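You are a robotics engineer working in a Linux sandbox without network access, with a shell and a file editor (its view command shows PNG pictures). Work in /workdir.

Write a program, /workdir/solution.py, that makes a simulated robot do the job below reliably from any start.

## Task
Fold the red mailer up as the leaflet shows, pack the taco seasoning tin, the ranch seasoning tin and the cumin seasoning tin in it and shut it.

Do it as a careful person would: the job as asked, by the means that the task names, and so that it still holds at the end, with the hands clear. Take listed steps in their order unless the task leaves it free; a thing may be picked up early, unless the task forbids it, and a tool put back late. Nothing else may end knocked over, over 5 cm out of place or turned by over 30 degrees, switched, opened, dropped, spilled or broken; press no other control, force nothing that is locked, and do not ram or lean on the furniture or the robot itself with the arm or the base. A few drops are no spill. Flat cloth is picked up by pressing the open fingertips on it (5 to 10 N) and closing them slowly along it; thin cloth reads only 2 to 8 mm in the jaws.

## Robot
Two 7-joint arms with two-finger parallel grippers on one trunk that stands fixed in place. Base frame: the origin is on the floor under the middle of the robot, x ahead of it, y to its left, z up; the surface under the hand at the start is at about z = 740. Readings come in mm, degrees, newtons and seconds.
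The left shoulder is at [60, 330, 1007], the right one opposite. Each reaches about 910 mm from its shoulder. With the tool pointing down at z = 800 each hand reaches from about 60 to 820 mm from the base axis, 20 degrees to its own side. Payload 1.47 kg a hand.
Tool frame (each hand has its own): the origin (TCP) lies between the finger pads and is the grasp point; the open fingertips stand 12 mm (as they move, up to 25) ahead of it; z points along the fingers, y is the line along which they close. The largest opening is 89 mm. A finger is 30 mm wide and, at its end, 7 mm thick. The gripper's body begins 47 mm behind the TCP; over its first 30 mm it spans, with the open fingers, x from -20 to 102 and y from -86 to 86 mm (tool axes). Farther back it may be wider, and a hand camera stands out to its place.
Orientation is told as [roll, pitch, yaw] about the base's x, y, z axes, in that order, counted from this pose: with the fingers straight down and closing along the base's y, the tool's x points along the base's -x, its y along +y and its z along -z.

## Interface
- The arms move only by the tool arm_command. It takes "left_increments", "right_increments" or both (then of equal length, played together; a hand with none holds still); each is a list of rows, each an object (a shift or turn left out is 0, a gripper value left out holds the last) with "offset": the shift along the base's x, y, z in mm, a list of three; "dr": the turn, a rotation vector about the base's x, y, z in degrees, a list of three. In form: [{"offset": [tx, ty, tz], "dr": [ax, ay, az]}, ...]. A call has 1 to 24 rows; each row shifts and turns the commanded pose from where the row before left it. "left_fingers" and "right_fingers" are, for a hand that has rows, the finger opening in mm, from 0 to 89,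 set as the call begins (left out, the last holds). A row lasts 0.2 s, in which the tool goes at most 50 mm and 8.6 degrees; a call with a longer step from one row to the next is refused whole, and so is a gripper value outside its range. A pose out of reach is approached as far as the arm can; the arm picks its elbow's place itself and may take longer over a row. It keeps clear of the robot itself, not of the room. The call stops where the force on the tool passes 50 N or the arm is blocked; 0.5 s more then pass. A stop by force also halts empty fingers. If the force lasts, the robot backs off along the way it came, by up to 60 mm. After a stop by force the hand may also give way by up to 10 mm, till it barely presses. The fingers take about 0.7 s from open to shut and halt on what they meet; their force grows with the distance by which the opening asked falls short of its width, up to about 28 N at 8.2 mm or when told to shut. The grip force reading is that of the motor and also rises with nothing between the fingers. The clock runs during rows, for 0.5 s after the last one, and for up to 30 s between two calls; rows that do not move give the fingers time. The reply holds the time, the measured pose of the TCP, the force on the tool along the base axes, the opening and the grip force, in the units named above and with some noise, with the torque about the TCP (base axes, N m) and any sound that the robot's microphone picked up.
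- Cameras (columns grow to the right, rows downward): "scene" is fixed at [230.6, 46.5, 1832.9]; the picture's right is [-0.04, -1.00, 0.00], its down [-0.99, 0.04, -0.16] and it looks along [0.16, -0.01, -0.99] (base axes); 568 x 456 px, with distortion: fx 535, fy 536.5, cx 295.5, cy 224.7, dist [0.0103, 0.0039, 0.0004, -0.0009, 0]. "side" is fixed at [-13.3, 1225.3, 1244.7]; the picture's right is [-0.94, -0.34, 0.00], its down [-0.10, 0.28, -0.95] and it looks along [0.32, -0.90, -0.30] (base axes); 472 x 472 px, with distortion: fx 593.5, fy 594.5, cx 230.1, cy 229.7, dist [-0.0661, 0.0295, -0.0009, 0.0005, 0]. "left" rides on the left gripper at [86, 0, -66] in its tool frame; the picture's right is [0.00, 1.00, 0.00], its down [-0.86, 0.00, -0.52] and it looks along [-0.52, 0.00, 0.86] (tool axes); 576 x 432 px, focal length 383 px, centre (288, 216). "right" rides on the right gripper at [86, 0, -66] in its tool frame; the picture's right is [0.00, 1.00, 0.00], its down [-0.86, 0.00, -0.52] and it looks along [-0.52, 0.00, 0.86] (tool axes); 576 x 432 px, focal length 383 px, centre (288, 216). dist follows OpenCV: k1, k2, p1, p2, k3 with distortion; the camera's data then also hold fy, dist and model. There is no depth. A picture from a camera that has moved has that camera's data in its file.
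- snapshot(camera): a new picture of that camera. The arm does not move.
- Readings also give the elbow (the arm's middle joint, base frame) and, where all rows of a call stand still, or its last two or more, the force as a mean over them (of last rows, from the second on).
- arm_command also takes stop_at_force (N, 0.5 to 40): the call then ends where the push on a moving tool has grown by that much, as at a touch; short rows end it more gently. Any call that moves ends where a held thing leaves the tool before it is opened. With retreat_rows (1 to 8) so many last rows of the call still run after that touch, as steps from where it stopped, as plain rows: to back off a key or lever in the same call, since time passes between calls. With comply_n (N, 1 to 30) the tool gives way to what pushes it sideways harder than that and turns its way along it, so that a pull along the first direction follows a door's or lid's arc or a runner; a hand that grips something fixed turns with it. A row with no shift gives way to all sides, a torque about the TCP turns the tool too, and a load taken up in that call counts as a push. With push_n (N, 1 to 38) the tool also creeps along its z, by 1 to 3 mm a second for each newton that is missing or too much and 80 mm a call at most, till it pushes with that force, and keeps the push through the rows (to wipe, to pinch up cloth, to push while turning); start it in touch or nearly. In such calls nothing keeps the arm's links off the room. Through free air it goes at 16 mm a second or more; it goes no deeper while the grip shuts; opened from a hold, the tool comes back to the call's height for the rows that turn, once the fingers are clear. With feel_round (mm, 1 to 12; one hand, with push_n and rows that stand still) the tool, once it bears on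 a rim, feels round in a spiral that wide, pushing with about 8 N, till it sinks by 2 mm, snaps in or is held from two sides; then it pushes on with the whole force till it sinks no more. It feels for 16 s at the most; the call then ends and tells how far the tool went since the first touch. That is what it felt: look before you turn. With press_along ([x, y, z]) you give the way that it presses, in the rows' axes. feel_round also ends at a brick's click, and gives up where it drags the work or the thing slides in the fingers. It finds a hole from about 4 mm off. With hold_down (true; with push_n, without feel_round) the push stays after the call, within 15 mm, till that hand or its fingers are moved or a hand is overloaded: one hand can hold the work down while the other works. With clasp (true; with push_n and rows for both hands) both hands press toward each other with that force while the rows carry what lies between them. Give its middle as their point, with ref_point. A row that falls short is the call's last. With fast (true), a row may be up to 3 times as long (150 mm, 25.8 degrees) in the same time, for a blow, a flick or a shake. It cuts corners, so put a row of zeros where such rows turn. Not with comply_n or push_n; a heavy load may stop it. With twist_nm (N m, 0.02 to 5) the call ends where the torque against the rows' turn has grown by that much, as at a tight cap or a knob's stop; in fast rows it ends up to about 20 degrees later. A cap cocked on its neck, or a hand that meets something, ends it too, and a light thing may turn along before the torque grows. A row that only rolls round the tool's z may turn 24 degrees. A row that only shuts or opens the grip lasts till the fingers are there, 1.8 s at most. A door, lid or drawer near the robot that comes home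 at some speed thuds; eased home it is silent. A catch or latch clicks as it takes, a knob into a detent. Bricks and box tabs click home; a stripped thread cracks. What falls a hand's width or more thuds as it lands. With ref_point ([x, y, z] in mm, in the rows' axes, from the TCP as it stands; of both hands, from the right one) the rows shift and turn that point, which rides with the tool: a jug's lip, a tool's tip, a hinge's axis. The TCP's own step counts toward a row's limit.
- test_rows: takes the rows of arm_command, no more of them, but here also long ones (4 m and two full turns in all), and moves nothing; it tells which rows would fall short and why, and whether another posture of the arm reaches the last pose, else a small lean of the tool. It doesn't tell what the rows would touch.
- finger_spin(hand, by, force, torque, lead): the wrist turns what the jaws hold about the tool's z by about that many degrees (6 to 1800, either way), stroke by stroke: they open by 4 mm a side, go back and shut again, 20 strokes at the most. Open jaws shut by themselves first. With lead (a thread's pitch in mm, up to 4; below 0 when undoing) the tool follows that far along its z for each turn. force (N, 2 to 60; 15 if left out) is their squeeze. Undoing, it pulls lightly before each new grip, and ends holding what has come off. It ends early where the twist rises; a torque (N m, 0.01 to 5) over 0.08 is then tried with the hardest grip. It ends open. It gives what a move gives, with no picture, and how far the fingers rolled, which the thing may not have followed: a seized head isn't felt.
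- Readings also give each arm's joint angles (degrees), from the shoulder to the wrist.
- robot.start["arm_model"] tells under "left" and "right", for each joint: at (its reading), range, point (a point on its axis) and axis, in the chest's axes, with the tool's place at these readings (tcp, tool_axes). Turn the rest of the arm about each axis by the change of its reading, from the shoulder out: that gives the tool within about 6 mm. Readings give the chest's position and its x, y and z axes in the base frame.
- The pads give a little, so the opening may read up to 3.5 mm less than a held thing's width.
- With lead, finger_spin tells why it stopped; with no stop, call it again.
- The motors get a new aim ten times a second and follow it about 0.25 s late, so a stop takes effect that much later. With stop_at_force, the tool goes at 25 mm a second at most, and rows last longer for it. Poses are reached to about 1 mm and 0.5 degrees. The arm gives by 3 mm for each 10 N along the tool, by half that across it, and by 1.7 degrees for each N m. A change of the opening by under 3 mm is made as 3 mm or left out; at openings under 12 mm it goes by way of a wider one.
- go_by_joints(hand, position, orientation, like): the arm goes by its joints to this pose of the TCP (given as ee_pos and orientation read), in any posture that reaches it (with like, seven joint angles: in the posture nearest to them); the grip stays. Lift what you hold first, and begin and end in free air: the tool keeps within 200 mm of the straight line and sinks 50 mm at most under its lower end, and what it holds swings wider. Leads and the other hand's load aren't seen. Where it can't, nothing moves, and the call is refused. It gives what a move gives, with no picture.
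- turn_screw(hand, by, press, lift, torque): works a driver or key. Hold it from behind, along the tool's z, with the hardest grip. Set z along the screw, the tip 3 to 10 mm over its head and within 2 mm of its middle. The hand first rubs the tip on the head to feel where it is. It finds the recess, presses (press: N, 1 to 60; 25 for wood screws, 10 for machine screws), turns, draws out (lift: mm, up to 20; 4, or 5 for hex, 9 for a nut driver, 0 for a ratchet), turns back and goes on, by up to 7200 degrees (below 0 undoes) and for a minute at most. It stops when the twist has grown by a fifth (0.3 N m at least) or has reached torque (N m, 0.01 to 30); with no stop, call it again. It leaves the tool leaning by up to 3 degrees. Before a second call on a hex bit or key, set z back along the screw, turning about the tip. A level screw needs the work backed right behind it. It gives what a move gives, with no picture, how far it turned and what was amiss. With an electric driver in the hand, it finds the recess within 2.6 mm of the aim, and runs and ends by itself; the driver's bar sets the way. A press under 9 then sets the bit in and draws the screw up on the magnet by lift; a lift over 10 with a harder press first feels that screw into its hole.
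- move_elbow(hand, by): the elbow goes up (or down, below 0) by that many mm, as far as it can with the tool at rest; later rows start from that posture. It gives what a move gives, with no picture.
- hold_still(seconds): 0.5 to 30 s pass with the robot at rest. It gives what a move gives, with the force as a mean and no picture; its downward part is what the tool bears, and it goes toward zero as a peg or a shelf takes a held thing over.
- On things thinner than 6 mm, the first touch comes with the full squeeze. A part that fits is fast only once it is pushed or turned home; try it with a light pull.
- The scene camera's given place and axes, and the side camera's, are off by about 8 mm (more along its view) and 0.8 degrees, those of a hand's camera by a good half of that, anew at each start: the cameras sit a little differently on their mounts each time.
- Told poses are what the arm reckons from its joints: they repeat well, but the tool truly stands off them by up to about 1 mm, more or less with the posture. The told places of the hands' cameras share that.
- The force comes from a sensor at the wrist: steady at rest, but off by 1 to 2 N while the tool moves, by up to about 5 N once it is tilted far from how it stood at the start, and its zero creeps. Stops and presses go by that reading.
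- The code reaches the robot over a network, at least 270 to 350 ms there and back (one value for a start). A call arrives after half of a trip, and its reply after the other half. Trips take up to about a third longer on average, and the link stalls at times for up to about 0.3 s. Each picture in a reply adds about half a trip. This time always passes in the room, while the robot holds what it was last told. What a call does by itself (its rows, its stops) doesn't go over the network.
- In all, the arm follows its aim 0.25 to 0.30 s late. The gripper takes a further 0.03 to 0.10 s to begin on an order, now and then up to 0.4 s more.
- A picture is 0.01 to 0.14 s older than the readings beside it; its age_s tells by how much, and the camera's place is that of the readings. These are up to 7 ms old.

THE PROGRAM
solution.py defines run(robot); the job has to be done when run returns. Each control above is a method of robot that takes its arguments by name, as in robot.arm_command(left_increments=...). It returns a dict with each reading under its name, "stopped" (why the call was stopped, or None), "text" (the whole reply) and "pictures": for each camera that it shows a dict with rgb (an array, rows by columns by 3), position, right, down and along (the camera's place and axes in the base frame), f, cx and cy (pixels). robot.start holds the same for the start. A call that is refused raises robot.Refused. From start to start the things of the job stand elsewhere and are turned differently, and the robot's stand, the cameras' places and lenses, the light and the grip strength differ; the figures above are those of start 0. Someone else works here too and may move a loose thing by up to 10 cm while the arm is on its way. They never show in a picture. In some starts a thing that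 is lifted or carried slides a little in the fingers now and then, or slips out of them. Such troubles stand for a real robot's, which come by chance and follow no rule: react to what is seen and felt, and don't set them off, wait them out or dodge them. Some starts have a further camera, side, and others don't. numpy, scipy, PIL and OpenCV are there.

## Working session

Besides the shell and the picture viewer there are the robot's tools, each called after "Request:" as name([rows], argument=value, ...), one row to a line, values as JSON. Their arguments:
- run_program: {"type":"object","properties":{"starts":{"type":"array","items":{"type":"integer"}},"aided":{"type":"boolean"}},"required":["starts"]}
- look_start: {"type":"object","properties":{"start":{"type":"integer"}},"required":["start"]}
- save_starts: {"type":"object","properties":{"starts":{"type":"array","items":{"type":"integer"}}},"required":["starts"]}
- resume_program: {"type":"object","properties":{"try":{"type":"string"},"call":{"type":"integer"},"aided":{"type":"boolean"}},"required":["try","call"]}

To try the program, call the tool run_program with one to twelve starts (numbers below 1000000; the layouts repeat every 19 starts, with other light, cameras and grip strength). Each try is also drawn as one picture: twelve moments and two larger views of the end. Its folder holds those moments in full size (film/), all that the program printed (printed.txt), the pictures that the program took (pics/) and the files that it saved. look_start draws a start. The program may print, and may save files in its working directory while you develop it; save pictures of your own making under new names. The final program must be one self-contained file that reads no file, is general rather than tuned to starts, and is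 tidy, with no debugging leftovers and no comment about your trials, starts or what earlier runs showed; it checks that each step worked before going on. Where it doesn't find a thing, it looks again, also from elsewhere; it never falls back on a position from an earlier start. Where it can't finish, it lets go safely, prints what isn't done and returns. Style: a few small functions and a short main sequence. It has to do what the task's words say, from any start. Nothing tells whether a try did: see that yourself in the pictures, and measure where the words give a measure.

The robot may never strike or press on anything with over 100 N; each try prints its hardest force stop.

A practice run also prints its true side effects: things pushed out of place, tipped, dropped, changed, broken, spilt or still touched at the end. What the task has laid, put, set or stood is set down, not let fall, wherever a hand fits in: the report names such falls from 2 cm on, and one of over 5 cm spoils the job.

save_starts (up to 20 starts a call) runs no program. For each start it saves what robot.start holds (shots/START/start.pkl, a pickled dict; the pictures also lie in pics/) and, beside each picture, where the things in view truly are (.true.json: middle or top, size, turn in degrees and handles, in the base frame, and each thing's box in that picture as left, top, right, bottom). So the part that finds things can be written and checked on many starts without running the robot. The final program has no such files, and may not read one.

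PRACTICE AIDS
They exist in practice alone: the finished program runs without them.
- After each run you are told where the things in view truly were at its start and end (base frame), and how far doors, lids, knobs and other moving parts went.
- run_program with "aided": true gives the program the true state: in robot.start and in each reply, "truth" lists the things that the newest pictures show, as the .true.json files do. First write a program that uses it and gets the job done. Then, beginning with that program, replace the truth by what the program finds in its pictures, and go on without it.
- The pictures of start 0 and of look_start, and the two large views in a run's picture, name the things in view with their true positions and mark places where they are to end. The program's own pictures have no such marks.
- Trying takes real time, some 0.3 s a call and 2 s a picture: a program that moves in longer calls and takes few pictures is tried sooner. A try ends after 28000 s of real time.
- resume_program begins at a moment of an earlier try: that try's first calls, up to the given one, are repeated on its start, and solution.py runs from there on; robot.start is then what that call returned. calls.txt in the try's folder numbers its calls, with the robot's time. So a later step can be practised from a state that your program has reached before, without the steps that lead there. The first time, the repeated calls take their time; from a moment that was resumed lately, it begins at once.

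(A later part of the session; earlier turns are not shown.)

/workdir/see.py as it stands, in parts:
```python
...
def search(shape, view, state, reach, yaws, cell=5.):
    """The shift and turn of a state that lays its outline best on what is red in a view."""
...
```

```bash
cd /workdir && cat > sites.py <<'E'
import re,glob,sys,numpy as np,collections
for b in sys.argv[1:]:
    S=collections.OrderedDict()
    for p in sorted(glob.glob(f'runs/{b}_*/printed.txt')):
        pend=[]
        for l in open(p):
            m=re.search(r' look .* err\(([^)]*)\)',l)
            if m: pend.append(eval(m[1]))
            m=re.search(r'== (\w+) (True|False) (\w)',l)
            if m:
                if m[2]=='True':
                    for k,e in enumerate(pend[::-1][:2]): S.setdefault((m[1],m[3],k),[]).append(e)
                pend=[]
    print(b)
    for k,E in S.items():
        E=np.array(E)
        if len(E)>4: print('  %-22s n=%d mean %s sd %s max %s'%(' '.join(map(str,k)),len(E),E.mean(0).round(1),E.std(0).round(1),abs(E).max(0)))
E
python3 sites.py 050 051; grep -B1 ' front R' runs/051_start{20,34}/printed.txt | cut -c1-170; sed -n 66,135p runs/051_start33/printed.txt | sed -E 's/ (Rw|Lid|T)=-?[0-9]+//g' | cut -c1-165
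```

```text
050
  crease_back R 0        n=12 mean [ 0.2 -1.  -0.1] sd [0.6 0.6 0.4] max [1.1 2.  0.7]
  crease_back R 1        n=12 mean [ 0.5 -0.7  0.3] sd [0.6 0.4 0.3] max [1.3 1.4 0.6]
  fold_front R 0         n=12 mean [ 0.3 -0.1  0.2] sd [0.6 0.5 0.4] max [1.1 1.  0.7]
  fold_back R 0          n=12 mean [ 1.1 -0.3 -0. ] sd [0.8 0.6 0.3] max [2.6 1.7 0.6]
  fold_back R 1          n=12 mean [ 0.4 -0.3  0.2] sd [0.7 0.6 0.3] max [1.2 1.2 0.6]
  grip_front R 0         n=14 mean [ 0.4  1.4 -0.2] sd [0.6 3.1 1.3] max [ 1.5 12.3  4.6]
  pull_ears_down L 0     n=14 mean [ 0.3 -0.2 -0.1] sd [0.6 0.4 0.3] max [1.6 1.1 0.6]
  lean_lid R 0           n=12 mean [ 0.1 -0.4 -0.1] sd [0.5 0.8 0.4] max [0.9 2.3 0.7]
  stand_walls R 0        n=11 mean [ 0.1 -0.1 -0.1] sd [0.5 0.7 0.3] max [1.  1.9 0.5]
  stand_walls R 1        n=11 mean [ 0.1 -0.3  0. ] sd [0.7 0.8 0.4] max [1.3 2.1 0.6]
  lift_side L 0          n=11 mean [ 0.3 -0.4 -0.1] sd [0.4 0.7 0.3] max [1.2 1.7 0.4]
  lift_side L 1          n=11 mean [ 0.3 -0.2 -0.1] sd [0.4 0.8 0.3] max [1.1 1.9 0.6]
  clamp_side L 0         n=11 mean [ 0.4 -0.4 -0. ] sd [0.7 0.8 0.3] max [1.4 2.  0.6]
  lift_side R 0          n=11 mean [ 0.1 -0.   0. ] sd [0.7 0.6 0.3] max [1.4 1.3 0.6]
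  lift_side R 1          n=11 mean [-0.2  0.1 -0.1] sd [0.7 0.5 0.3] max [1.4 1.  0.6]
  pinch_tuck L 0         n=11 mean [ 0.9  0.4 -0.2] sd [0.8 0.7 0.4] max [2.  2.  0.9]
  pinch_tuck L 1         n=11 mean [ 0.9  0.2 -0.1] sd [0.7 1.1 0.3] max [1.9 2.4 0.5]
  fold_wing R 0          n=11 mean [ 0.8 -0.3 -0.1] sd [0.7 0.7 0.4] max [1.8 1.9 1. ]
  pinch_tuck R 0         n=12 mean [-0.4  0.5  0.1] sd [1.6 1.5 0.2] max [5.  4.7 0.5]
  pinch_tuck R 1         n=12 mean [-0.6  0.4  0.3] sd [1.3 1.6 0.3] max [4.2 4.8 1.1]
  fold_wing L 0          n=11 mean [-0.3 -0.1  0.3] sd [1.4 0.8 0.3] max [4.1 1.7 1. ]
  fold_tuck R 0          n=11 mean [-0.1  0.1 -0.1] sd [0.8 1.6 0.4] max [2.3 3.8 0.9]
  shut_lid R 0           n=11 mean [ 0.6 -0.6  0.1] sd [0.5 0.7 0.3] max [1.7 2.3 0.7]
051
  crease_back R 0        n=12 mean [ 0.5 -0.2  0.1] sd [0.6 0.6 0.3] max [2.  1.2 0.5]
  crease_back R 1        n=12 mean [0.7 0.4 0.3] sd [0.6 0.9 0.3] max [2.1 1.6 0.8]
  fold_front R 0         n=12 mean [0.5 0.3 0.2] sd [0.6 0.6 0.4] max [1.9 1.8 0.7]
  fold_back R 0          n=12 mean [1.5 0.6 0.2] sd [0.8 0.7 0.3] max [3.2 2.1 0.8]
  fold_back R 1          n=12 mean [0.9 0.3 0.1] sd [0.5 0.7 0.4] max [2.  1.3 0.7]
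  grip_front R 0         n=12 mean [1.  2.  0.5] sd [0.6 1.4 0.4] max [1.9 4.6 1. ]
  pull_ears_down L 0     n=12 mean [ 0.5  0.5 -0. ] sd [0.6 0.6 0.3] max [1.5 1.6 0.6]
  lean_lid R 0           n=12 mean [0.3 0.7 0.2] sd [0.6 0.6 0.4] max [0.9 2.2 0.8]
  stand_walls R 0        n=12 mean [0.8 0.7 0. ] sd [0.6 0.7 0.4] max [1.8 2.5 0.6]
  stand_walls R 1        n=12 mean [0.6 0.8 0. ] sd [0.7 0.7 0.3] max [1.5 2.6 0.7]
  lift_side L 0          n=12 mean [0.7 0.6 0.1] sd [0.7 0.9 0.3] max [1.7 3.1 0.8]
  lift_side L 1          n=12 mean [0.7 0.7 0.1] sd [0.5 0.8 0.4] max [1.4 2.5 0.8]
  clamp_side L 0         n=12 mean [0.9 0.7 0.2] sd [1.  0.6 0.5] max [2.  2.2 0.8]
  lift_side R 0          n=12 mean [ 0.8  0.5 -0. ] sd [0.8 0.6 0.3] max [2.9 1.3 0.6]
  lift_side R 1          n=12 mean [-0.2  0.6 -0.1] sd [0.7 0.4 0.3] max [1.4 1.2 0.6]
  pinch_tuck L 0         n=12 mean [ 0.9  1.1 -0.1] sd [0.7 0.6 0.2] max [2.3 1.8 0.5]
  pinch_tuck L 1         n=12 mean [ 0.7  1.  -0. ] sd [0.8 0.5 0.3] max [1.7 1.8 0.6]
  fold_wing R 0          n=12 mean [ 0.5  0.9 -0. ] sd [0.8 0.7 0.5] max [2.  2.7 0.9]
  pinch_tuck R 0         n=12 mean [0.6 1.4 0.2] sd [0.5 0.6 0.3] max [1.4 2.5 0.7]
  pinch_tuck R 1         n=12 mean [0.3 1.1 0.4] sd [0.6 0.7 0.4] max [1.1 2.5 0.9]
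  fold_wing L 0          n=12 mean [0.8 0.8 0.3] sd [0.6 0.6 0.2] max [2.  1.9 0.8]
  fold_tuck R 0          n=12 mean [ 0.9  0.5 -0.1] sd [0.7 0.9 0.2] max [1.8 2.8 0.6]
  shut_lid R 0           n=12 mean [ 0.6  0.5 -0. ] sd [0.6 0.6 0.2] max [1.6 1.5 0.4]
runs/051_start20/printed.txt-84 167s press L(16.7,11.4,8.7)F(-1.1,-0.5,16.7) B=27 F=24 Lo=2 Ro=1 tilt4
runs/051_start20/printed.txt:85 171s front R(68.4,-46.9,43.2)F(-2.0,-5.2,1.7) L(16.9,11.8,5.7)F(1.2,3.5,10.4) B=26 F=106 box(6,9)/6
--
runs/051_start34/printed.txt-87 170s press L(16.5,12.4,7.7)F(-0.5,-1.7,16.3) B=26 F=26 Lo=1 Ro=1 box(1,2)/-0 tilt2
runs/051_start34/printed.txt:88 174s front R(67.8,-47.7,42.4)F(-1.5,-3.8,1.7) L(16.8,13.4,6.1)F(2.0,2.8,10.9) B=26 F=109 box(4,7)/4
   TEXT 164 right hand out of reach, approached as far as the arm can: row 1
166 350s press R(17.9,-0.0,2.5)F(2.2,-1.1,24.9) B=69 F=92 Lbe=66 Lfe=85 Rbe=93 Rfe=92 box(1,-2)/-1
167 351s settle L(-103.7,-11.3,4.3)F(2.9,3.0,5.3) R(17.9,-0.0,2.5)F(2.2,-1.2,25.1) B=69 F=92 Lbe=66 Lfe=85 Rbe=93 Rfe=92 box(1,-2)/-1
168 352s settle L(-103.8,-11.3,4.3)F(1.7,2.6,3.5) R(17.8,-0.0,2.5)F(2.2,-1.3,25.1) B=69 F=92 Lbe=66 Lfe=85 Rbe=93 Rfe=92 box(1,-2)/-1
169 353s settle L(-103.7,-11.3,4.2)F(0.8,0.6,4.3) R(17.8,-0.0,2.5)F(2.2,-1.2,25.1) B=69 F=92 Lbe=66 Lfe=85 Rbe=93 Rfe=92 box(1,-2)/-1
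170 355s eased R(17.8,-0.0,2.5)F(2.2,-1.4,25.2) L(-103.9,-12.1,7.7)F(2.8,3.4,-0.1) B=69 F=88 Lbe=66 Lfe=85 Rbe=93 Rfe=92 box(1,-2)/-1
175   look (446.6,-7.7,271.0) by (1.0,-0.1,-0.6) len (1226) err(-0.3,2.6,-0.0) BADPOSE
178 367s shut 2.7 R(99.8,1.2,3.0)F(0.4,-0.7,4.9) L(-104.6,-12.3,6.9)F(0.8,-0.0,-0.2) F=89 Lbe=66 Lfe=85 Rbe=91 Rfe=91 box(0,-3)/0
179 368s settle R(99.9,1.3,2.8)F(2.2,-3.8,16.7) L(-104.6,-12.4,6.8)F(0.3,0.7,-0.1) F=89 Lbe=66 Lfe=85 Rbe=91 Rfe=91 box(0,-3)/0
180 370s settle R(99.8,1.3,2.7)F(1.4,-2.1,17.3) L(-104.6,-12.5,6.7)F(0.4,0.8,0.0) F=89 Lbe=66 Lfe=85 Rbe=91 Rfe=91 box(-1,-3)/0
181 371s settle R(99.8,1.3,2.7)F(0.3,-2.1,19.0) L(-104.6,-12.7,6.9)F(0.4,1.1,-0.1) F=89 Lbe=66 Lfe=85 Rbe=91 Rfe=91 box(-1,-3)/0
184   look (446.6,-8.1,271.6) by (0.4,0.2,0.7) len (1063) front=85/88.9 back=85/None err(1.1,2.5,0.6) BADPOSE
184 371s == stand_walls True R(99.4,0.3,2.7)F(0.2,-2.1,19.0) L(-105.1,-11.5,6.9)F(0.4,1.1,-0.1) F=89 Lbe=66 Lfe=85 Rbe=91 Rfe=91 box(-1,-3)/-1
   TEXT 186 left hand out of reach, approached as far as the arm can: row 1
187 381s ear L(-41.2,31.1,12.4)F(-0.2,-0.1,-0.1) R(99.6,1.2,2.6)F(-0.0,-0.5,18.2) B=70 F=89 Lbe=63 Lfe=87 Rbe=91 Rfe=91 box(-0,0)/-2
188 383s == finish_ear True L(-72.1,9.1,85.3)F(0.0,0.0,0.0) R(99.6,1.2,2.6)F(0.0,0.1,17.3) B=70 F=89 Lbe=63 Lfe=87 Rbe=91 Rfe=91 box(-0,0)/-2
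189 384s settle R(99.6,1.2,2.6)F(0.5,-0.6,18.8) L(-72.0,9.1,85.1)F(-0.0,-0.1,0.1) B=70 F=89 Lbe=63 Lfe=87 Rbe=91 Rfe=91 box(-0,0)/-2
193   look (449.5,-8.2,270.8) by (0.1,2.0,-0.8) len (1414) err(0.2,2.5,0.8)
196 395s push L(-249.7,-7.5,0.3)F(-5.5,-0.6,2.2) R(99.3,-0.2,2.6)F(0.4,-0.4,17.5) B=70 F=89 Rbe=91 Rfe=91 box(-0,-2)/-1
197 397s push L(-249.4,-7.6,0.4)F(-9.6,-0.2,3.1) R(99.5,-0.2,2.6)F(0.9,-0.3,18.0) B=70 F=89 Rbe=91 Rfe=91 box(-0,-2)/-1
198 398s push L(-249.0,-8.0,0.4)F(-9.8,-0.5,1.0) R(99.9,-0.3,2.6)F(1.8,-0.5,18.2) B=70 F=89 Rbe=91 Rfe=91 box(-0,-3)/-1
199 402s peeled L(-221.1,-7.9,51.9)F(-5.9,-1.5,6.0) R(100.2,0.0,2.6)F(2.7,0.8,17.7) B=70 F=89 Lbe=63 Li=46 Lt=12 Rbe=91 Rfe=91 box(-0,-3)/-1
203   look (449.1,-9.9,271.1) by (-0.2,-0.6,0.4) len (1342,1342) left flap=19/19.4 err(1.0,3.1,0.1) BADPOSE
205 411s rising L(-129.2,-8.6,101.2)F(-1.3,0.2,2.0) R(98.8,-0.2,2.6)F(2.7,-0.1,17.4) Lbe=76 Lfe=87 Li=50 Lo=59 Lt=14 Rbe=91 Rfe=91 box(-1,-4)/0
   TEXT 207 left hand out of reach, approached as far as the arm can: row 1
207 416s round L(-217.2,-9.2,13.5)F(0.0,0.0,0.0) R(98.7,-0.2,2.6)F(3.2,-0.7,18.8) B=70 F=89 Lbe=66 Li=24 Lo=26 Lt=1 Rbe=91 Rfe=91 box(-1,-4)/0
207 416s == lift_side True L(-217.2,-9.2,13.5)F(0.0,0.0,0.0) R(98.7,-0.2,2.6)F(3.2,-0.7,18.8) B=70 F=89 Lbe=66 Li=24 Lo=26 Lt=1 Rbe=91 Rfe=91 box(-1,-4)/0
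208 417s settle R(98.7,-0.2,2.6)F(1.2,0.1,20.2) L(-217.3,-9.2,13.4)F(-0.2,0.0,0.1) B=70 F=89 Lbe=66 Li=24 Lo=26 Lt=1 Rbe=91 Rfe=91 box(-1,-4)/0
209 420s up L(-117.0,-8.0,69.9)F(-1.1,-0.5,0.8) R(99.1,-0.2,2.6)F(1.0,0.3,19.7) Lbe=90 Lfe=90 Li=24 Lo=90 Lt=1 Rbe=91 Rfe=91 box(-1,-4)/0
210 423s crease L(-99.5,-4.8,68.9)F(-12.6,-1.7,11.0) R(99.7,-0.2,2.6)F(1.9,0.2,18.2) Lbe=100 Lfe=116 Li=26 Lo=91 Lt=48 Rbe=92 Rfe=91 box(0,-3)/-1
211 424s crease L(-98.6,-4.2,68.4)F(-14.6,-3.4,15.3) R(100.0,-0.2,2.6)F(2.4,0.1,18.2) Lbe=100 Lfe=117 Li=23 Lo=91 Lt=51 Rbe=92 Rfe=91 box(0,-3)/-1
212 428s crease L(-87.0,-7.3,71.4)F(-0.2,-0.3,4.4) R(99.1,-0.3,2.6)F(2.7,-0.1,21.4) Lbe=87 Lfe=89 Li=45 Lo=85 Lt=49 Rbe=92 Rfe=91 box(-1,-3)/-1
212 428s == crease_top True L(-87.0,-7.3,71.4)F(-0.2,-0.3,4.4) R(99.1,-0.3,2.6)F(2.7,-0.1,21.4) Lbe=87 Lfe=89 Li=45 Lo=85 Lt=49 Rbe=92 Rfe=91 box(-1,-3)/-1
213 431s roll 77.3 L(-94.4,-7.5,56.6)F(0.3,-1.3,4.4) R(99.0,-0.3,2.6)F(2.0,0.8,18.5) F=89 Lbe=92 Lfe=90 Li=74 Lo=89 Lt=34 Rbe=92 Rfe=91 box(-1,-3)/-1
214 434s roll 55.2 L(-83.0,-6.4,46.3)F(5.8,-4.2,12.7) R(99.0,-0.3,2.5)F(1.9,0.5,19.0) F=89 Lbe=89 Lfe=90 Li=99 Lo=89 Lt=21 Rbe=92 Rfe=91 box(-1,-3)/-1
   TEXT 215 stopped in row 7 (left hand): the force on the tool passed its limit at 54 N (the readings are from after the stop); the commanded pose is now the measur
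side wall: stopped in row 7 (left hand): the force on the tool passed its limit at 54 N (the readings are from after the stop); the commanded pose is now the measure
216 437s settle R(99.4,0.3,2.6)F(3.4,-1.7,10.4) L(-83.0,-4.7,46.7)F(-3.0,-2.9,9.3) F=89 Lbe=91 Lfe=90 Li=103 Lo=90 Lt=18 Rbe=92 Rfe=91 box(-1,-2)/-1
217 438s settle R(99.4,0.3,2.6)F(2.0,-3.1,16.0) L(-83.0,-4.6,46.7)F(-2.8,-2.7,9.0) F=89 Lbe=91 Lfe=90 Li=103 Lo=90 Lt=18 Rbe=92 Rfe=91 box(-1,-2)/-1
218 440s settle R(99.4,0.3,2.5)F(1.8,-2.7,19.6) L(-83.1,-4.6,46.6)F(-3.1,-2.8,9.0) F=89 Lbe=91 Lfe=90 Li=103 Lo=90 Lt=18 Rbe=92 Rfe=91 box(-1,-2)/-1
219 441s settle R(99.4,0.4,2.5)F(1.8,-0.7,18.8) L(-83.2,-4.6,46.6)F(-3.1,-2.8,9.4) F=89 Lbe=91 Lfe=90 Li=103 Lo=90 Lt=18 Rbe=92 Rfe=91 box(-1,-2)/-1
219 441s roll 43.3 L(-83.2,-4.6,46.6)F(-3.1,-2.8,9.4) R(99.4,0.4,2.5)F(1.8,-0.7,18.8) F=89 Lbe=91 Lfe=90 Li=103 Lo=90 Lt=18 Rbe=92 Rfe=91 box(-1,-2)/-1
   TEXT 220 stopped in row 5 (left hand): the force on the tool passed its limit at 60 N (the readings are from after the stop); the commanded pose is now the measur
side wall: stopped in row 5 (left hand): the force on the tool passed its limit at 60 N (the readings are from after the stop); the commanded pose is now the measure
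221 444s settle R(99.8,1.7,2.5)F(3.3,-6.0,18.2) L(-84.5,-3.4,45.7)F(-1.3,0.0,2.8) F=89 Lbe=89 Lfe=90 Li=107 Lo=89 Lt=18 Rbe=92 Rfe=91
222 445s settle R(99.8,1.7,2.5)F(2.2,-1.5,16.2) L(-84.9,-3.5,45.8)F(-3.3,0.0,2.9) F=89 Lbe=89 Lfe=90 Li=108 Lo=90 Lt=18 Rbe=92 Rfe=91
223 447s settle R(99.8,1.7,2.5)F(1.1,-1.6,18.0) L(-84.9,-3.6,45.6)F(-3.0,0.2,2.7) F=89 Lbe=89 Lfe=90 Li=108 Lo=90 Lt=18 Rbe=92 Rfe=91
223 447s roll 39.7 L(-84.9,-3.6,45.6)F(-3.0,0.2,2.7) R(99.8,1.7,2.5)F(1.1,-1.6,18.0) F=89 Lbe=89 Lfe=90 Li=108 Lo=90 Lt=18 Rbe=92 Rfe=91
   TEXT 224 stopped in row 6 (left hand): the force on the tool passed its limit at 58 N (the readings are from after the stop); the commanded pose is now the measur
side wall: stopped in row 6 (left hand): the force on the tool passed its limit at 58 N (the readings are from after the stop); the commanded pose is now the measure
225 450s settle R(100.4,2.4,2.4)F(2.2,-4.1,13.7) L(-85.1,-2.8,43.8)F(-1.4,-0.3,3.6) F=89 Lbe=89 Lfe=90 Li=108 Lo=89 Lt=20 Rbe=92 Rfe=91
226 451s settle R(100.4,2.4,2.4)F(2.5,-4.4,19.5) L(-85.4,-2.7,43.8)F(-1.3,0.0,3.7) F=89 Lbe=89 Lfe=90 Li=109 Lo=89 Lt=20 Rbe=92 Rfe=91
227 453s settle R(100.5,2.4,2.4)F(1.3,-0.1,17.6) L(-85.7,-2.7,43.7)F(-1.7,-0.4,4.0) F=89 Lbe=89 Lfe=90 Li=109 Lo=89 Lt=20 Rbe=92 Rfe=91
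227 453s roll 37.6 L(-85.7,-2.7,43.7)F(-1.7,-0.4,4.0) R(100.5,2.4,2.4)F(1.3,-0.1,17.6) F=89 Lbe=89 Lfe=90 Li=109 Lo=89 Lt=20 Rbe=92 Rfe=91
   TEXT 228 stopped in row 6 (left hand): the force on the tool passed its limit at 59 N (the readings are from after the stop); the commanded pose is now the measur
side wall: stopped in row 6 (left hand): the force on the tool passed its limit at 59 N (the readings are from after the stop); the commanded pose is now the measure
229 456s settle R(100.2,3.0,2.5)F(2.7,-5.2,16.1) L(-86.5,-2.1,43.7)F(-1.8,-0.2,4.8) F=89 Lbe=89 Lfe=90 Li=109 Lo=89 Lt=24 Rbe=92 Rfe=91
230 457s settle R(100.2,3.1,2.5)F(2.1,-1.7,16.6) L(-86.7,-2.0,43.5)F(-1.9,-0.7,4.8) F=89 Lbe=89 Lfe=90 Li=109 Lo=89 Lt=24 Rbe=92 Rfe=91
231 459s settle R(100.2,3.2,2.4)F(0.8,-1.7,18.2) L(-87.3,-2.1,43.5)F(-2.2,-0.7,5.6) F=89 Lbe=89 Lfe=90 Li=111 Lo=89 Lt=24 Rbe=92 Rfe=91
231 459s roll 34.4 L(-87.3,-2.1,43.5)F(-2.2,-0.7,5.6) R(100.2,3.2,2.4)F(0.8,-1.7,18.2) F=89 Lbe=89 Lfe=90 Li=111 Lo=89 Lt=24 Rbe=92 Rfe=91
   TEXT 232 stopped in row 6 (left hand): the force on the tool passed its limit at 56 N (the readings are from after the stop); the commanded pose is now the measur
side wall: stopped in row 6 (left hand): the force on the tool passed its limit at 56 N (the readings are from after the stop); the commanded pose is now the measure
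233 463s settle R(100.6,4.6,2.5)F(2.5,-2.9,13.0) L(-88.3,-0.4,39.0)F(0.7,-0.5,0.3) F=89 Lbe=89 Lfe=90 Li=111 Lo=89 Lt=29 Rbe=91 Rfe=91 box(0,2)/-1
234 464s settle R(100.5,4.6,2.5)F(2.1,-2.1,16.6) L(-88.6,-0.4,39.2)F(-0.5,-0.7,0.4) Lbe=89 Lfe=90 Li=112 Lo=89 Lt=29 Rbe=91 Rfe=91 box(0,2)/-1
235 465s settle R(100.5,4.6,2.4)F(1.0,-2.3,18.1) L(-89.2,-0.4,39.0)F(-1.8,0.0,1.9) Lbe=89 Lfe=90 Li=112 Lo=89 Lt=30 Rbe=91 Rfe=91 box(0,2)/-1
235 465s roll 30.9 L(-89.2,-0.4,39.0)F(-1.8,0.0,1.9) R(100.5,4.6,2.4)F(1.0,-2.3,18.1) Lbe=89 Lfe=90 Li=112 Lo=89 Lt=30 Rbe=91 Rfe=91 box(0,2)/-1
236 468s roll 27.9 L(-91.3,6.8,34.7)F(-1.6,-10.3,41.2) R(99.8,1.1,2.5)F(0.6,1.4,15.6) F=89 Lbe=90 Lfe=90 Li=115 Lo=90 Lt=38 Rbe=92 Rfe=91 box(0,2)/-3
237 470s roll 21.6 L(-94.4,8.5,27.8)F(-2.3,-6.2,29.7) R(99.8,1.1,2.4)F(0.8,1.3,15.6) F=89 Lbe=90 Lfe=90 Li=116 Lo=90 Lt=48 Rbe=92 Rfe=91 box(0,2)/-3
238 472s roll 18.9 L(-96.0,7.9,23.8)F(-1.4,-4.4,20.2) R(99.5,1.1,2.4)F(0.4,1.2,15.7) F=89 Lbe=90 Lfe=90 Li=115 Lo=90 Lt=53 Rbe=92 Rfe=91 box(0,1)/-2
239 474s roll 10.1 L(-100.0,8.3,21.2)F(-6.5,-3.2,17.6) R(99.5,1.1,2.4)F(1.0,1.0,16.3) F=89 Lbe=90 Lfe=90 Li=122 Lo=90 Lt=58 Rbe=92 Rfe=91 box(0,1)/-2
```

```bash
cd /workdir && sed -n 36,66p runs/051_start33/printed.txt | sed -E 's/ (Rw|T)=-?[0-9]+//g' | cut -c1-175; echo; sed -n 58,72p runs/051_start25/printed.txt | sed -E 's/ (Rw|T)=-?[0-9]+//g' | cut -c1-175
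```

```text
108 224s back max R(70.8,21.2,39.1)F(0.9,1.8,5.3) L(-210.8,0.4,3.8)F(-0.5,-3.7,22.2) B=140 Lbe=-8 Rbe=-8 box(-1,-2)/-0
   TEXT 111 right hand out of reach, approached as far as the arm can: row 1
114   look (443.1,-5.3,274.1) by (0.4,-0.3,-0.2) len (1690,1218) back=71/70.0 err(0.4,2.1,0.1)
114 234s == fold_back True R(228.9,131.1,190.2)F(0.0,0.0,0.0) L(-211.2,-0.1,3.7)F(-0.3,-3.8,22.3) B=70 F=59 box(-0,-2)/-0
116 241s shut 3.1 R(69.8,-60.3,25.9)F(-1.3,1.8,0.0) L(-211.0,0.1,3.7)F(-0.2,-3.7,21.9) F=89 Lo=-1
   TEXT 117 stopped in row 4 (left hand): the held thing left the tool; the commanded pose is now the measured one
121   look (443.7,-5.3,275.7) by (-0.3,2.3,1.7) len (1144) err(0.7,4.6,0.7) BADPOSE
121 244s == grip_front True R(68.3,-64.6,25.3)F(-0.6,0.2,1.5) L(-211.0,5.4,53.7)F(0.0,0.0,0.0) F=90 box(-1,-5)/-1
123 254s ear L(-88.5,7.3,14.7)F(-0.6,-0.5,0.4) R(68.2,-65.3,25.4)F(0.4,0.5,0.7) B=82 F=90 Lbe=121 box(-1,-4)/-1
126 264s ear L(-67.7,-38.2,12.8)F(0.3,0.9,-0.2) R(68.2,-65.6,25.5)F(0.2,-0.6,0.9) B=76 F=90 Lbe=66 Lfe=158 box(-2,-5)/-1
127 266s == fold_ears True L(-150.0,-9.8,30.2)F(0.0,0.0,0.0) R(68.1,-65.3,25.6)F(-0.3,0.5,0.7) F=90 Lbe=66 Lfe=87 box(-1,-5)/-1
   TEXT 131 left hand out of reach, approached as far as the arm can: row 1
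132 281s shut 3.1 L(-101.1,3.5,29.4)F(-0.6,-4.2,2.1) R(69.2,-62.5,26.0)F(1.0,3.4,0.9) B=78 F=89 Lbe=83 Lfe=86 box(3,2)/-4
134 284s pulled 2.7 L(-100.2,1.0,16.0)F(-6.1,-10.8,30.6) R(69.4,-65.1,25.6)F(1.3,3.5,0.5) B=92 F=92 Lbe=81 Lfe=84 box(6,1)/-6
135 286s pulled 3.1 L(-99.9,0.7,13.3)F(-6.9,-12.2,34.3) R(69.3,-65.2,25.6)F(1.4,3.4,0.4) B=92 F=92 Lbe=81 Lfe=84 box(6,1)/-6
136 287s pulled 3.1 L(-99.7,0.6,9.9)F(-5.8,-11.8,34.8) R(69.4,-65.2,25.6)F(1.5,3.5,0.3) B=92 F=92 Lbe=80 Lfe=84 box(6,1)/-6
137 288s pulled 3.1 L(-99.4,1.3,5.8)F(-5.3,-11.1,34.2) R(69.5,-65.1,25.7)F(1.5,3.4,0.8) B=92 F=92 Lbe=80 Lfe=84 box(6,1)/-6
138 290s pulled 3.1 L(-99.3,1.5,3.7)F(-7.4,-13.0,40.2) R(69.5,-65.1,25.8)F(1.6,3.7,0.7) B=92 F=92 Lbe=80 Lfe=85 box(6,1)/-6
139 291s settle L(-100.0,1.4,4.3)F(1.4,2.2,14.1) R(69.5,-64.4,25.6)F(1.9,3.2,1.2) B=81 F=91 Lbe=66 Lfe=84 box(5,2)/-6
   TEXT 142 right hand out of reach, approached as far as the arm can: row 1
145   look (446.6,-9.4,270.6) by (4.6,2.6,-5.2) len (1530) err(-0.6,1.6,0.6)
145 297s == pull_ears_down True L(-104.1,-10.7,3.9)F(1.6,2.9,13.4) R(213.9,-32.8,114.5)F(0.0,0.0,0.0) B=81 F=92 Lbe=66 Lfe=84 box(1,-2)/-1
   TEXT 147 right hand out of reach, approached as far as the arm can: row 1
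149 309s ear R(65.8,42.4,11.8)F(0.5,-0.2,-0.1) L(-104.3,-11.1,4.0)F(1.2,2.5,12.7) B=76 F=92 Lbe=66 Lfe=84 Rbe=165 box(1,-2)/-1 rsw-101/1249
152 319s ear R(68.5,-38.6,13.2)F(0.0,0.2,1.0) L(-104.9,-11.2,4.0)F(0.5,1.2,14.6) B=84 F=92 Lbe=66 Lfe=85 Rbe=120 Rfe=168 box(-0,0)/1
153 322s == fold_ears True R(150.0,-9.6,30.4)F(0.0,0.0,0.0) L(-104.8,-11.3,4.0)F(0.8,1.6,13.3) F=92 Lbe=66 Lfe=85 Rbe=93 Rfe=93 box(-0,0)/1
   TEXT 156 right hand out of reach, approached as far as the arm can: row 1
   TEXT 159 right hand out of reach, approached as far as the arm can: row 1
162   look (448.2,-8.1,271.5) by (-0.6,2.3,1.0) len (979,1175) lid=-30/0.1 BADANGLE err(-0.9,2.2,0.5)
162 341s == lean_lid True R(52.2,-1.9,99.8)F(0.0,0.0,0.0) L(-103.6,-11.2,4.0)F(0.6,1.6,14.0) B=69 F=92 Lbe=66 Lfe=85 Rbe=93 Rfe=92 box(1,-2)/-1
   TEXT 164 right hand out of reach, approached as far as the arm can: row 1

168 324s ear L(-68.2,-38.2,12.3)F(0.0,0.6,0.4) R(70.8,-62.5,25.6)F(1.4,-0.5,4.9) B=73 F=90 Lbe=65 Lfe=160
169 326s == fold_ears True L(-150.9,-10.3,30.3)F(0.0,0.0,0.0) R(70.4,-62.4,25.7)F(0.3,0.1,3.9) F=90 Lbe=65 Lfe=88
   TEXT 172 left hand out of reach, approached as far as the arm can: row 1
   TEXT 174 left hand out of reach, approached as far as the arm can: row 1
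175 343s shut 3.2 L(-99.8,4.7,28.9)F(-1.2,0.4,-0.1) R(70.6,-61.9,25.7)F(0.0,0.4,3.9) B=72 F=90 Lbe=90 Lfe=90
177 346s pulled 3.2 L(-98.4,3.5,13.2)F(-1.3,-2.2,20.4) R(70.6,-62.4,25.5)F(-0.6,3.4,1.3) B=86 F=92 Lbe=91 Lfe=91 lsw102/1260
178 347s pulled 3.2 L(-98.4,3.1,9.3)F(-1.4,-1.7,20.3) R(70.6,-62.5,25.5)F(-0.7,3.5,1.5) B=91 F=92 Lbe=91 Lfe=91 box(1,-2)/-0 lsw103/1258
179 349s pulled 3.2 L(-98.3,3.0,7.1)F(-3.1,-5.0,27.0) R(70.6,-62.6,25.4)F(-0.3,3.6,1.3) B=92 F=92 Lbe=91 Lfe=91 box(1,-2)/-0 lsw109/1255
   TEXT 180 stopped in row 2 (left hand): the force on the tool passed its limit at 50 N (the readings are from after the stop); the commanded pose is now the measured one
pull_ears_down: stopped in row 2 (left hand): the force on the tool passed its limit at 50 N (the readings are from after the stop); the commanded pose is now the measured one
   TEXT 182 left hand out of reach, approached as far as the arm can: row 1
   TEXT 185 left hand out of reach, approached as far as the arm can: row 1
189   look (449.6,-4.2,272.9) by (0.5,-0.4,-0.3) len (1695) err(1.2,-0.4,-0.1)
189 370s == pull_ears_down False L(-337.2,-52.8,260.0)F(0.2,-0.6,0.3) R(69.6,-61.4,25.6)F(-0.1,0.7,0.4) B=74 F=91 Lbe=65 Lfe=88
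193 385s shut 3.2 L(-100.1,5.0,30.0)F(0.5,0.1,-0.2) R(69.7,-61.3,25.7)F(0.7,0.9,0.5) B=74 F=90 Lbe=90 Lfe=90
```

```bash
cd /workdir; cat fold.py
```

```text
# ---------------------------------------------------------------- front and back wall
# Card springs back by about half of a bend, so each crease is bent well past where it is to stay.

def hold_back_wall(hand):
    hand.free(hand.at((150, 60, 110), 90), hand.at((60, 98, 70), 90), opening=0)
    hand.bot.eyes.expect(hand, base=hand.bot.eyes.angles['back'])
    return hold(hand, (0, 98), 90, 26, 50, lean=16)


def crease_back(hand, newton=9):
    """Hold the back wall down and tip the base up about their crease. It stays bent, with the front in the air."""
    bot, holder = hand.bot, hand.other
    flat = bot.eyes.angles['back'] < 4
    if holder.anchor is not None:
        let_up([holder], 50)
    if flat:
        lay_out(bot)
    hand.free(at_least(hand.aim, 110), hand.at((150, -20, 110), 270), hand.at((60, -146, 110), 270), opening=0)
    if not hold_back_wall(holder):
        return False

    def edge(a):
        (c, s), lean = cs(a), np.interp(a, [22, 60], [0, 28])
        v = HALF_V - 186 * c - np.interp(a, [25, 50], [0, newton / STIFF]) - 14 * np.tan(np.radians(lean))
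        return hand.at((26, v, 186 * s - np.interp(a, [0, 25, 55], [0, 3, 14])), 270, (0, -lean), (0, PAD, 0))
    lead = bite(hand, edge(0), hand.box.axes @ Y, newton, holder)
    if lead is None and flat:
        return False
    lead = hand.box.axes @ Y * 5 if lead is None else lead
    hand.go(*[moved(edge(a), lead) for a in np.r_[steps(0, 10, 1), steps(10, 76, 2.8)]])
    log('lifted', hand, holder)
    hand.free(*map(edge, steps(76, 38, 5.5)), moved(edge(38), hand.box.axes @ Y * -50), mm=20)


def fold_front(hand):
    """With one hand as a ramp under the front wall, press the base flat with the other; then bend the wall over."""
    holder = hand.other

    def ramp(v, z, u=26):
        return hand.at((u, v, z), 270, (0, -32), (0, PAD, 0))

    def over(v, z):
        return holder.at((-16, v, z), 15, (14, 0))

    def behind(a):
        (c, s), r = cs(a), np.interp(a, [35, 75], [WALL, WALL - 12])
        v = -HALF_V - r * c - HINGE * s + np.interp(a, [35, 60], [6, 0])
        z = HINGE + r * s - np.interp(a, [35, 60], [12, 0]) + np.interp(a, [100, 135], [0, 9])
        return ramp(v, z, np.interp(a, [60, 120], [26, 70]))
    if holder.anchor is None and not hold_back_wall(holder):
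        return False
    hand.free(ramp(-150, 110), ramp(-140, 24), ramp(-107, 24), opening=0)
    let_up([holder], 50)
    holder.free(over(15, 55), over(15, 44))
    holder.go(over(15, 30), over(10, 12), mm=4)
    press([holder], 19)
    holder.anchor = holder.tip()
    hand.bot.eyes.expect(hand, base=0)
    hand.go(*map(behind, steps(35, 126, 7)), mm=15, rest=3)
    log('front', hand, holder)
    hand.free(*map(behind, steps(126, 50, 15)), ramp(-125, 60, 70))
    hand.free(hand.at((130, -90, 130), 270))
    hand.free(hand.at((280, 100, 130), 250))


def fold_back(hand):
    """Hold a side flap down, swing the lid up and press the back wall far over the base."""
    holder = hand.other

    def edge(a):
        (c, s), r = cs(a), np.interp(a, [80, 105], [242, 228])
        return hand.at((72, HALF_V + r * c + 9, r * s - np.interp(a, [25, 60, 90, 120], [24, 12, 8, -12])), 0, (40, 0))

    def face(r, a):
        c, s = cs(a)
        return hand.at((70, HALF_V + r * c + HINGE * s, HINGE + r * s - HINGE * c), 0, (0, 18), (0, -6, 0))
    hand.free(hand.at((280, 130, 130), 0), hand.at((260, 200, 110), 0, (40, 0)))
    if holder.anchor is not None:
        let_up([holder], 90)
    if not hold(holder, (210, 0), 0, 24, 90, lean=6, opening=80):
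        return False
    hand.free(moved(edge(22), hand.box.axes @ (110, 8, 0)), moved(edge(22), hand.box.axes @ (0, 8, 0)))
    over = [face(170, 122), face(110, 121), face(60, 120)]
    hand.go(*map(edge, steps(22, 124, 6)), *over, *[face(60, a) for a in steps(120, 143, 5)], mm=28, rest=1)
    hand.bot.wait(10)
    log('back max', hand, holder)
    hand.free(*over[::-1], *map(edge, steps(124, 70, 8)), hand.at((230, 130, 190), 0, (30, 0)), mm=32)


def grip_front(hand):
    """Take the front wall upright between the fingers: that holds the mailer while the other hand is busy."""
    way = (200, -75, 130), (70, -75, 100), (70, -75, 40), (70, -HALF_V, 26)
    hand.free(*[hand.at(point, 0, (10, 0)) for point in way], opening=70)
    if not shut_on_card(hand):
        let_go(hand)
        return False
    hand.anchor = hand.tip()
    hand.bot.eyes.expect(hand, base=0, front=90)
    let_up([hand.other], 50)
    look(hand)


# ---------------------------------------------------------------- ears

def sweep_ear(hand, before, way, after):
    """Push an ear round. Each place is u, v, z and the hand's lean outward and backward."""
    before, way, after = ([hand.at(place[:3], 0, place[3:]) for place in part] for part in (before, way, after))
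    hand.free(*before, way[0], opening=0)
    hand.go(*way[1:], mm=13, rest=8)
    log('ear', hand, hand.other)
    hand.free(*way[-2:3:-1], *after, mm=25)


def fold_ears(hand):
    """Turn both ears of this side in. How far the back one can go depends on how upright its wall stands."""
    upright = hand.bot.eyes.angles['back'] > 85
    behind = 90 if upright else 112
    back = [(163, behind, 24, 36, 0), (161, 66, 22, 36, 0), (153, 44, 20, 36, 0), (136, 25, 18, 32, 0), (112, 13, 16, 20, 0)]
    if upright:
        back += [(96, 10, 14, 8, -3), (80, 12, 13, 0, -6), (68, 24, 12, 0, -12), (66, 42, 12, 0, -20)]
    else:
        back += [(98, 8, 14, 8, 0), (88, 6, 14, 0, 0)]
    sweep_ear(hand, [(215, 20, 60, 20, 0), (220, behind, 34, 36, 0)], back, [(150, -5, 30, 15, 0)])
    front = [(142, -92, 20, 0, 0), (142, -62, 18, 0, 0), (136, -40, 16, 0, 0), (118, -28, 14, 0, 0),
             (100, -24, 14, 0, 6), (84, -27, 13, 0, 12), (68, -38.5, 12, 0, 18)]
    sweep_ear(hand, [(185, -40, 40, 0, 0), (185, -92, 24, 0, 0)], front, [(150, -10, 30, 0, 0)])
    hand.bot.eyes.expect(hand, front_ear=90, back_ear=90 if upright else 65)


def pull_ears_down(hand):
    """Pinch the tips of both ears and draw them down to the floor, which pulls both walls upright."""
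    def at(u, v, z, az=270):
        return hand.at((u, v, z), az, (0, -4))
    hand.free(at(270, -20, 70, 0), at(270, -20, 90, 180), at(170, -10, 105, 245), at(100, 5, 105), opening=0)
    hand.free(at(100, 5, 30), opening=76)
    if not shut_on_card(hand):
        let_go(hand)
        return False
    hand.go(moved(at(100, 3, 8), bearing(hand, 20) * [1, 1, 0]), mm=4, rest=1)
    for _ in range(6):
        height = hand.tip()[2]
        hand.go(raised(hand.aim, -4), rest=1)
        log('pulled %.1f' % hand.width(), hand, hand.other)
        if height - hand.tip()[2] < 1.6 or hand.load()[2] > 36:
            break
    settle(hand, 14)
    hand.bot.eyes.expect(hand, front=92, back=92, back_ear=90)
    let_go(hand.other)
    hand.other.free(hand.other.at((215, -50, 115), 0, (10, 0)))
    look(hand)


def lean_lid(hand):
    """Bend the lid back a little, so that its wings keep clear of the side flaps."""
    def at(u, v, z):
        return hand.at((u, v, z), 270, (0, -25))
    aside = hand.at((190, -40, 120), 180)
    hand.free(at_least(hand.aim, 100), np.r_[aside[:3], hand.aim[3:]], aside, at(120, 0, 150), at(45, 25, 168), opening=0)
    hand.go(at(45, 55, 166), at(45, 80, 158), at(45, 103, 147), mm=15, rest=2)
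    hand.free(at(45, 75, 159), at(45, 25, 165), hand.at((50, 0, 100), 270))
    return bool(look(hand, lid=-12) < -4)


def square_walls(hand):
    """Drawn right down, the ears pull the walls in under the side wall's top. Hold the floor down while the other
    hand eases them up by a little, then take over with a pinch on the ears of this side, fingertips on the floor."""
    holder = hand.other
    travel(hand, hand.at((18, 0, 9), 270), 90, 0)
    press([hand], 26)
    settle(holder, 2)
    height = holder.tip()[2] + 2.5
    for _ in range(5):
        if height - holder.tip()[2] < .3:
            break
        holder.go(raised(holder.aim, height - holder.tip()[2] + max(0, holder.load()[2] + 3.5) / STIFF), mm=2, rest=1)
        log('eased', hand, holder)
    holder.go(raised(holder.aim, (holder.load()[2] - 3) / STIFF), mm=3, rest=1)
    let_up([hand], 80)
    hand.bot.eyes.expect(hand, front=89.5, back=89.5)
    look(hand)
    hand.free(*[hand.at((100, 0, z), 270) for z in (82, 30, 7)], opening=44)
    hand.go(hand.at((100, 0, 1.5), 270), opening=20, mm=2, rest=2)
    if not shut_on_card(hand):
        return False
    settle(hand, 20)
    return confirm(hand, 14, front=89.5, back=89.5)


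def stand_walls(hand):
    """Turn the ears in and stand the front and back wall up. The hand then holds them so by the ears on its side."""
    other = hand.other
    if other.gripping:
        let_go(other)
        back_off(hand)
        look(hand, front=62, back=72)
    insist(grip_front, hand)
    insist(fold_ears, other)
    insist(pull_ears_down, other)
    insist(fold_ears, hand)
    insist(lean_lid, hand)
    return square_walls(hand)


def finish_ear(hand):
    """Let the ears go and bend the back one right over, so that it stays inside the side wall's crease."""
    way = [hand.at((u, v, z), 270, (0, -lean)) for u, v, z, lean in
           ((100, 6, 16, 3), (85, 11, 16, 4), (68, 9, 15, 5), (54, 16, 14, 9), (43, 25, 13, 14), (41, 31.5, 12, 17), (72, 9, 85, 4))]
    hand.free(hand.here(), *([] if hand.gripping else [raised(way[0], 80)]), way[0], opening=30, rest=2)
    hand.go(*way[1:6], mm=12, rest=8)
    log('ear', hand, hand.other)
    hand.free(*way[4:1:-1], way[6], mm=25)
```

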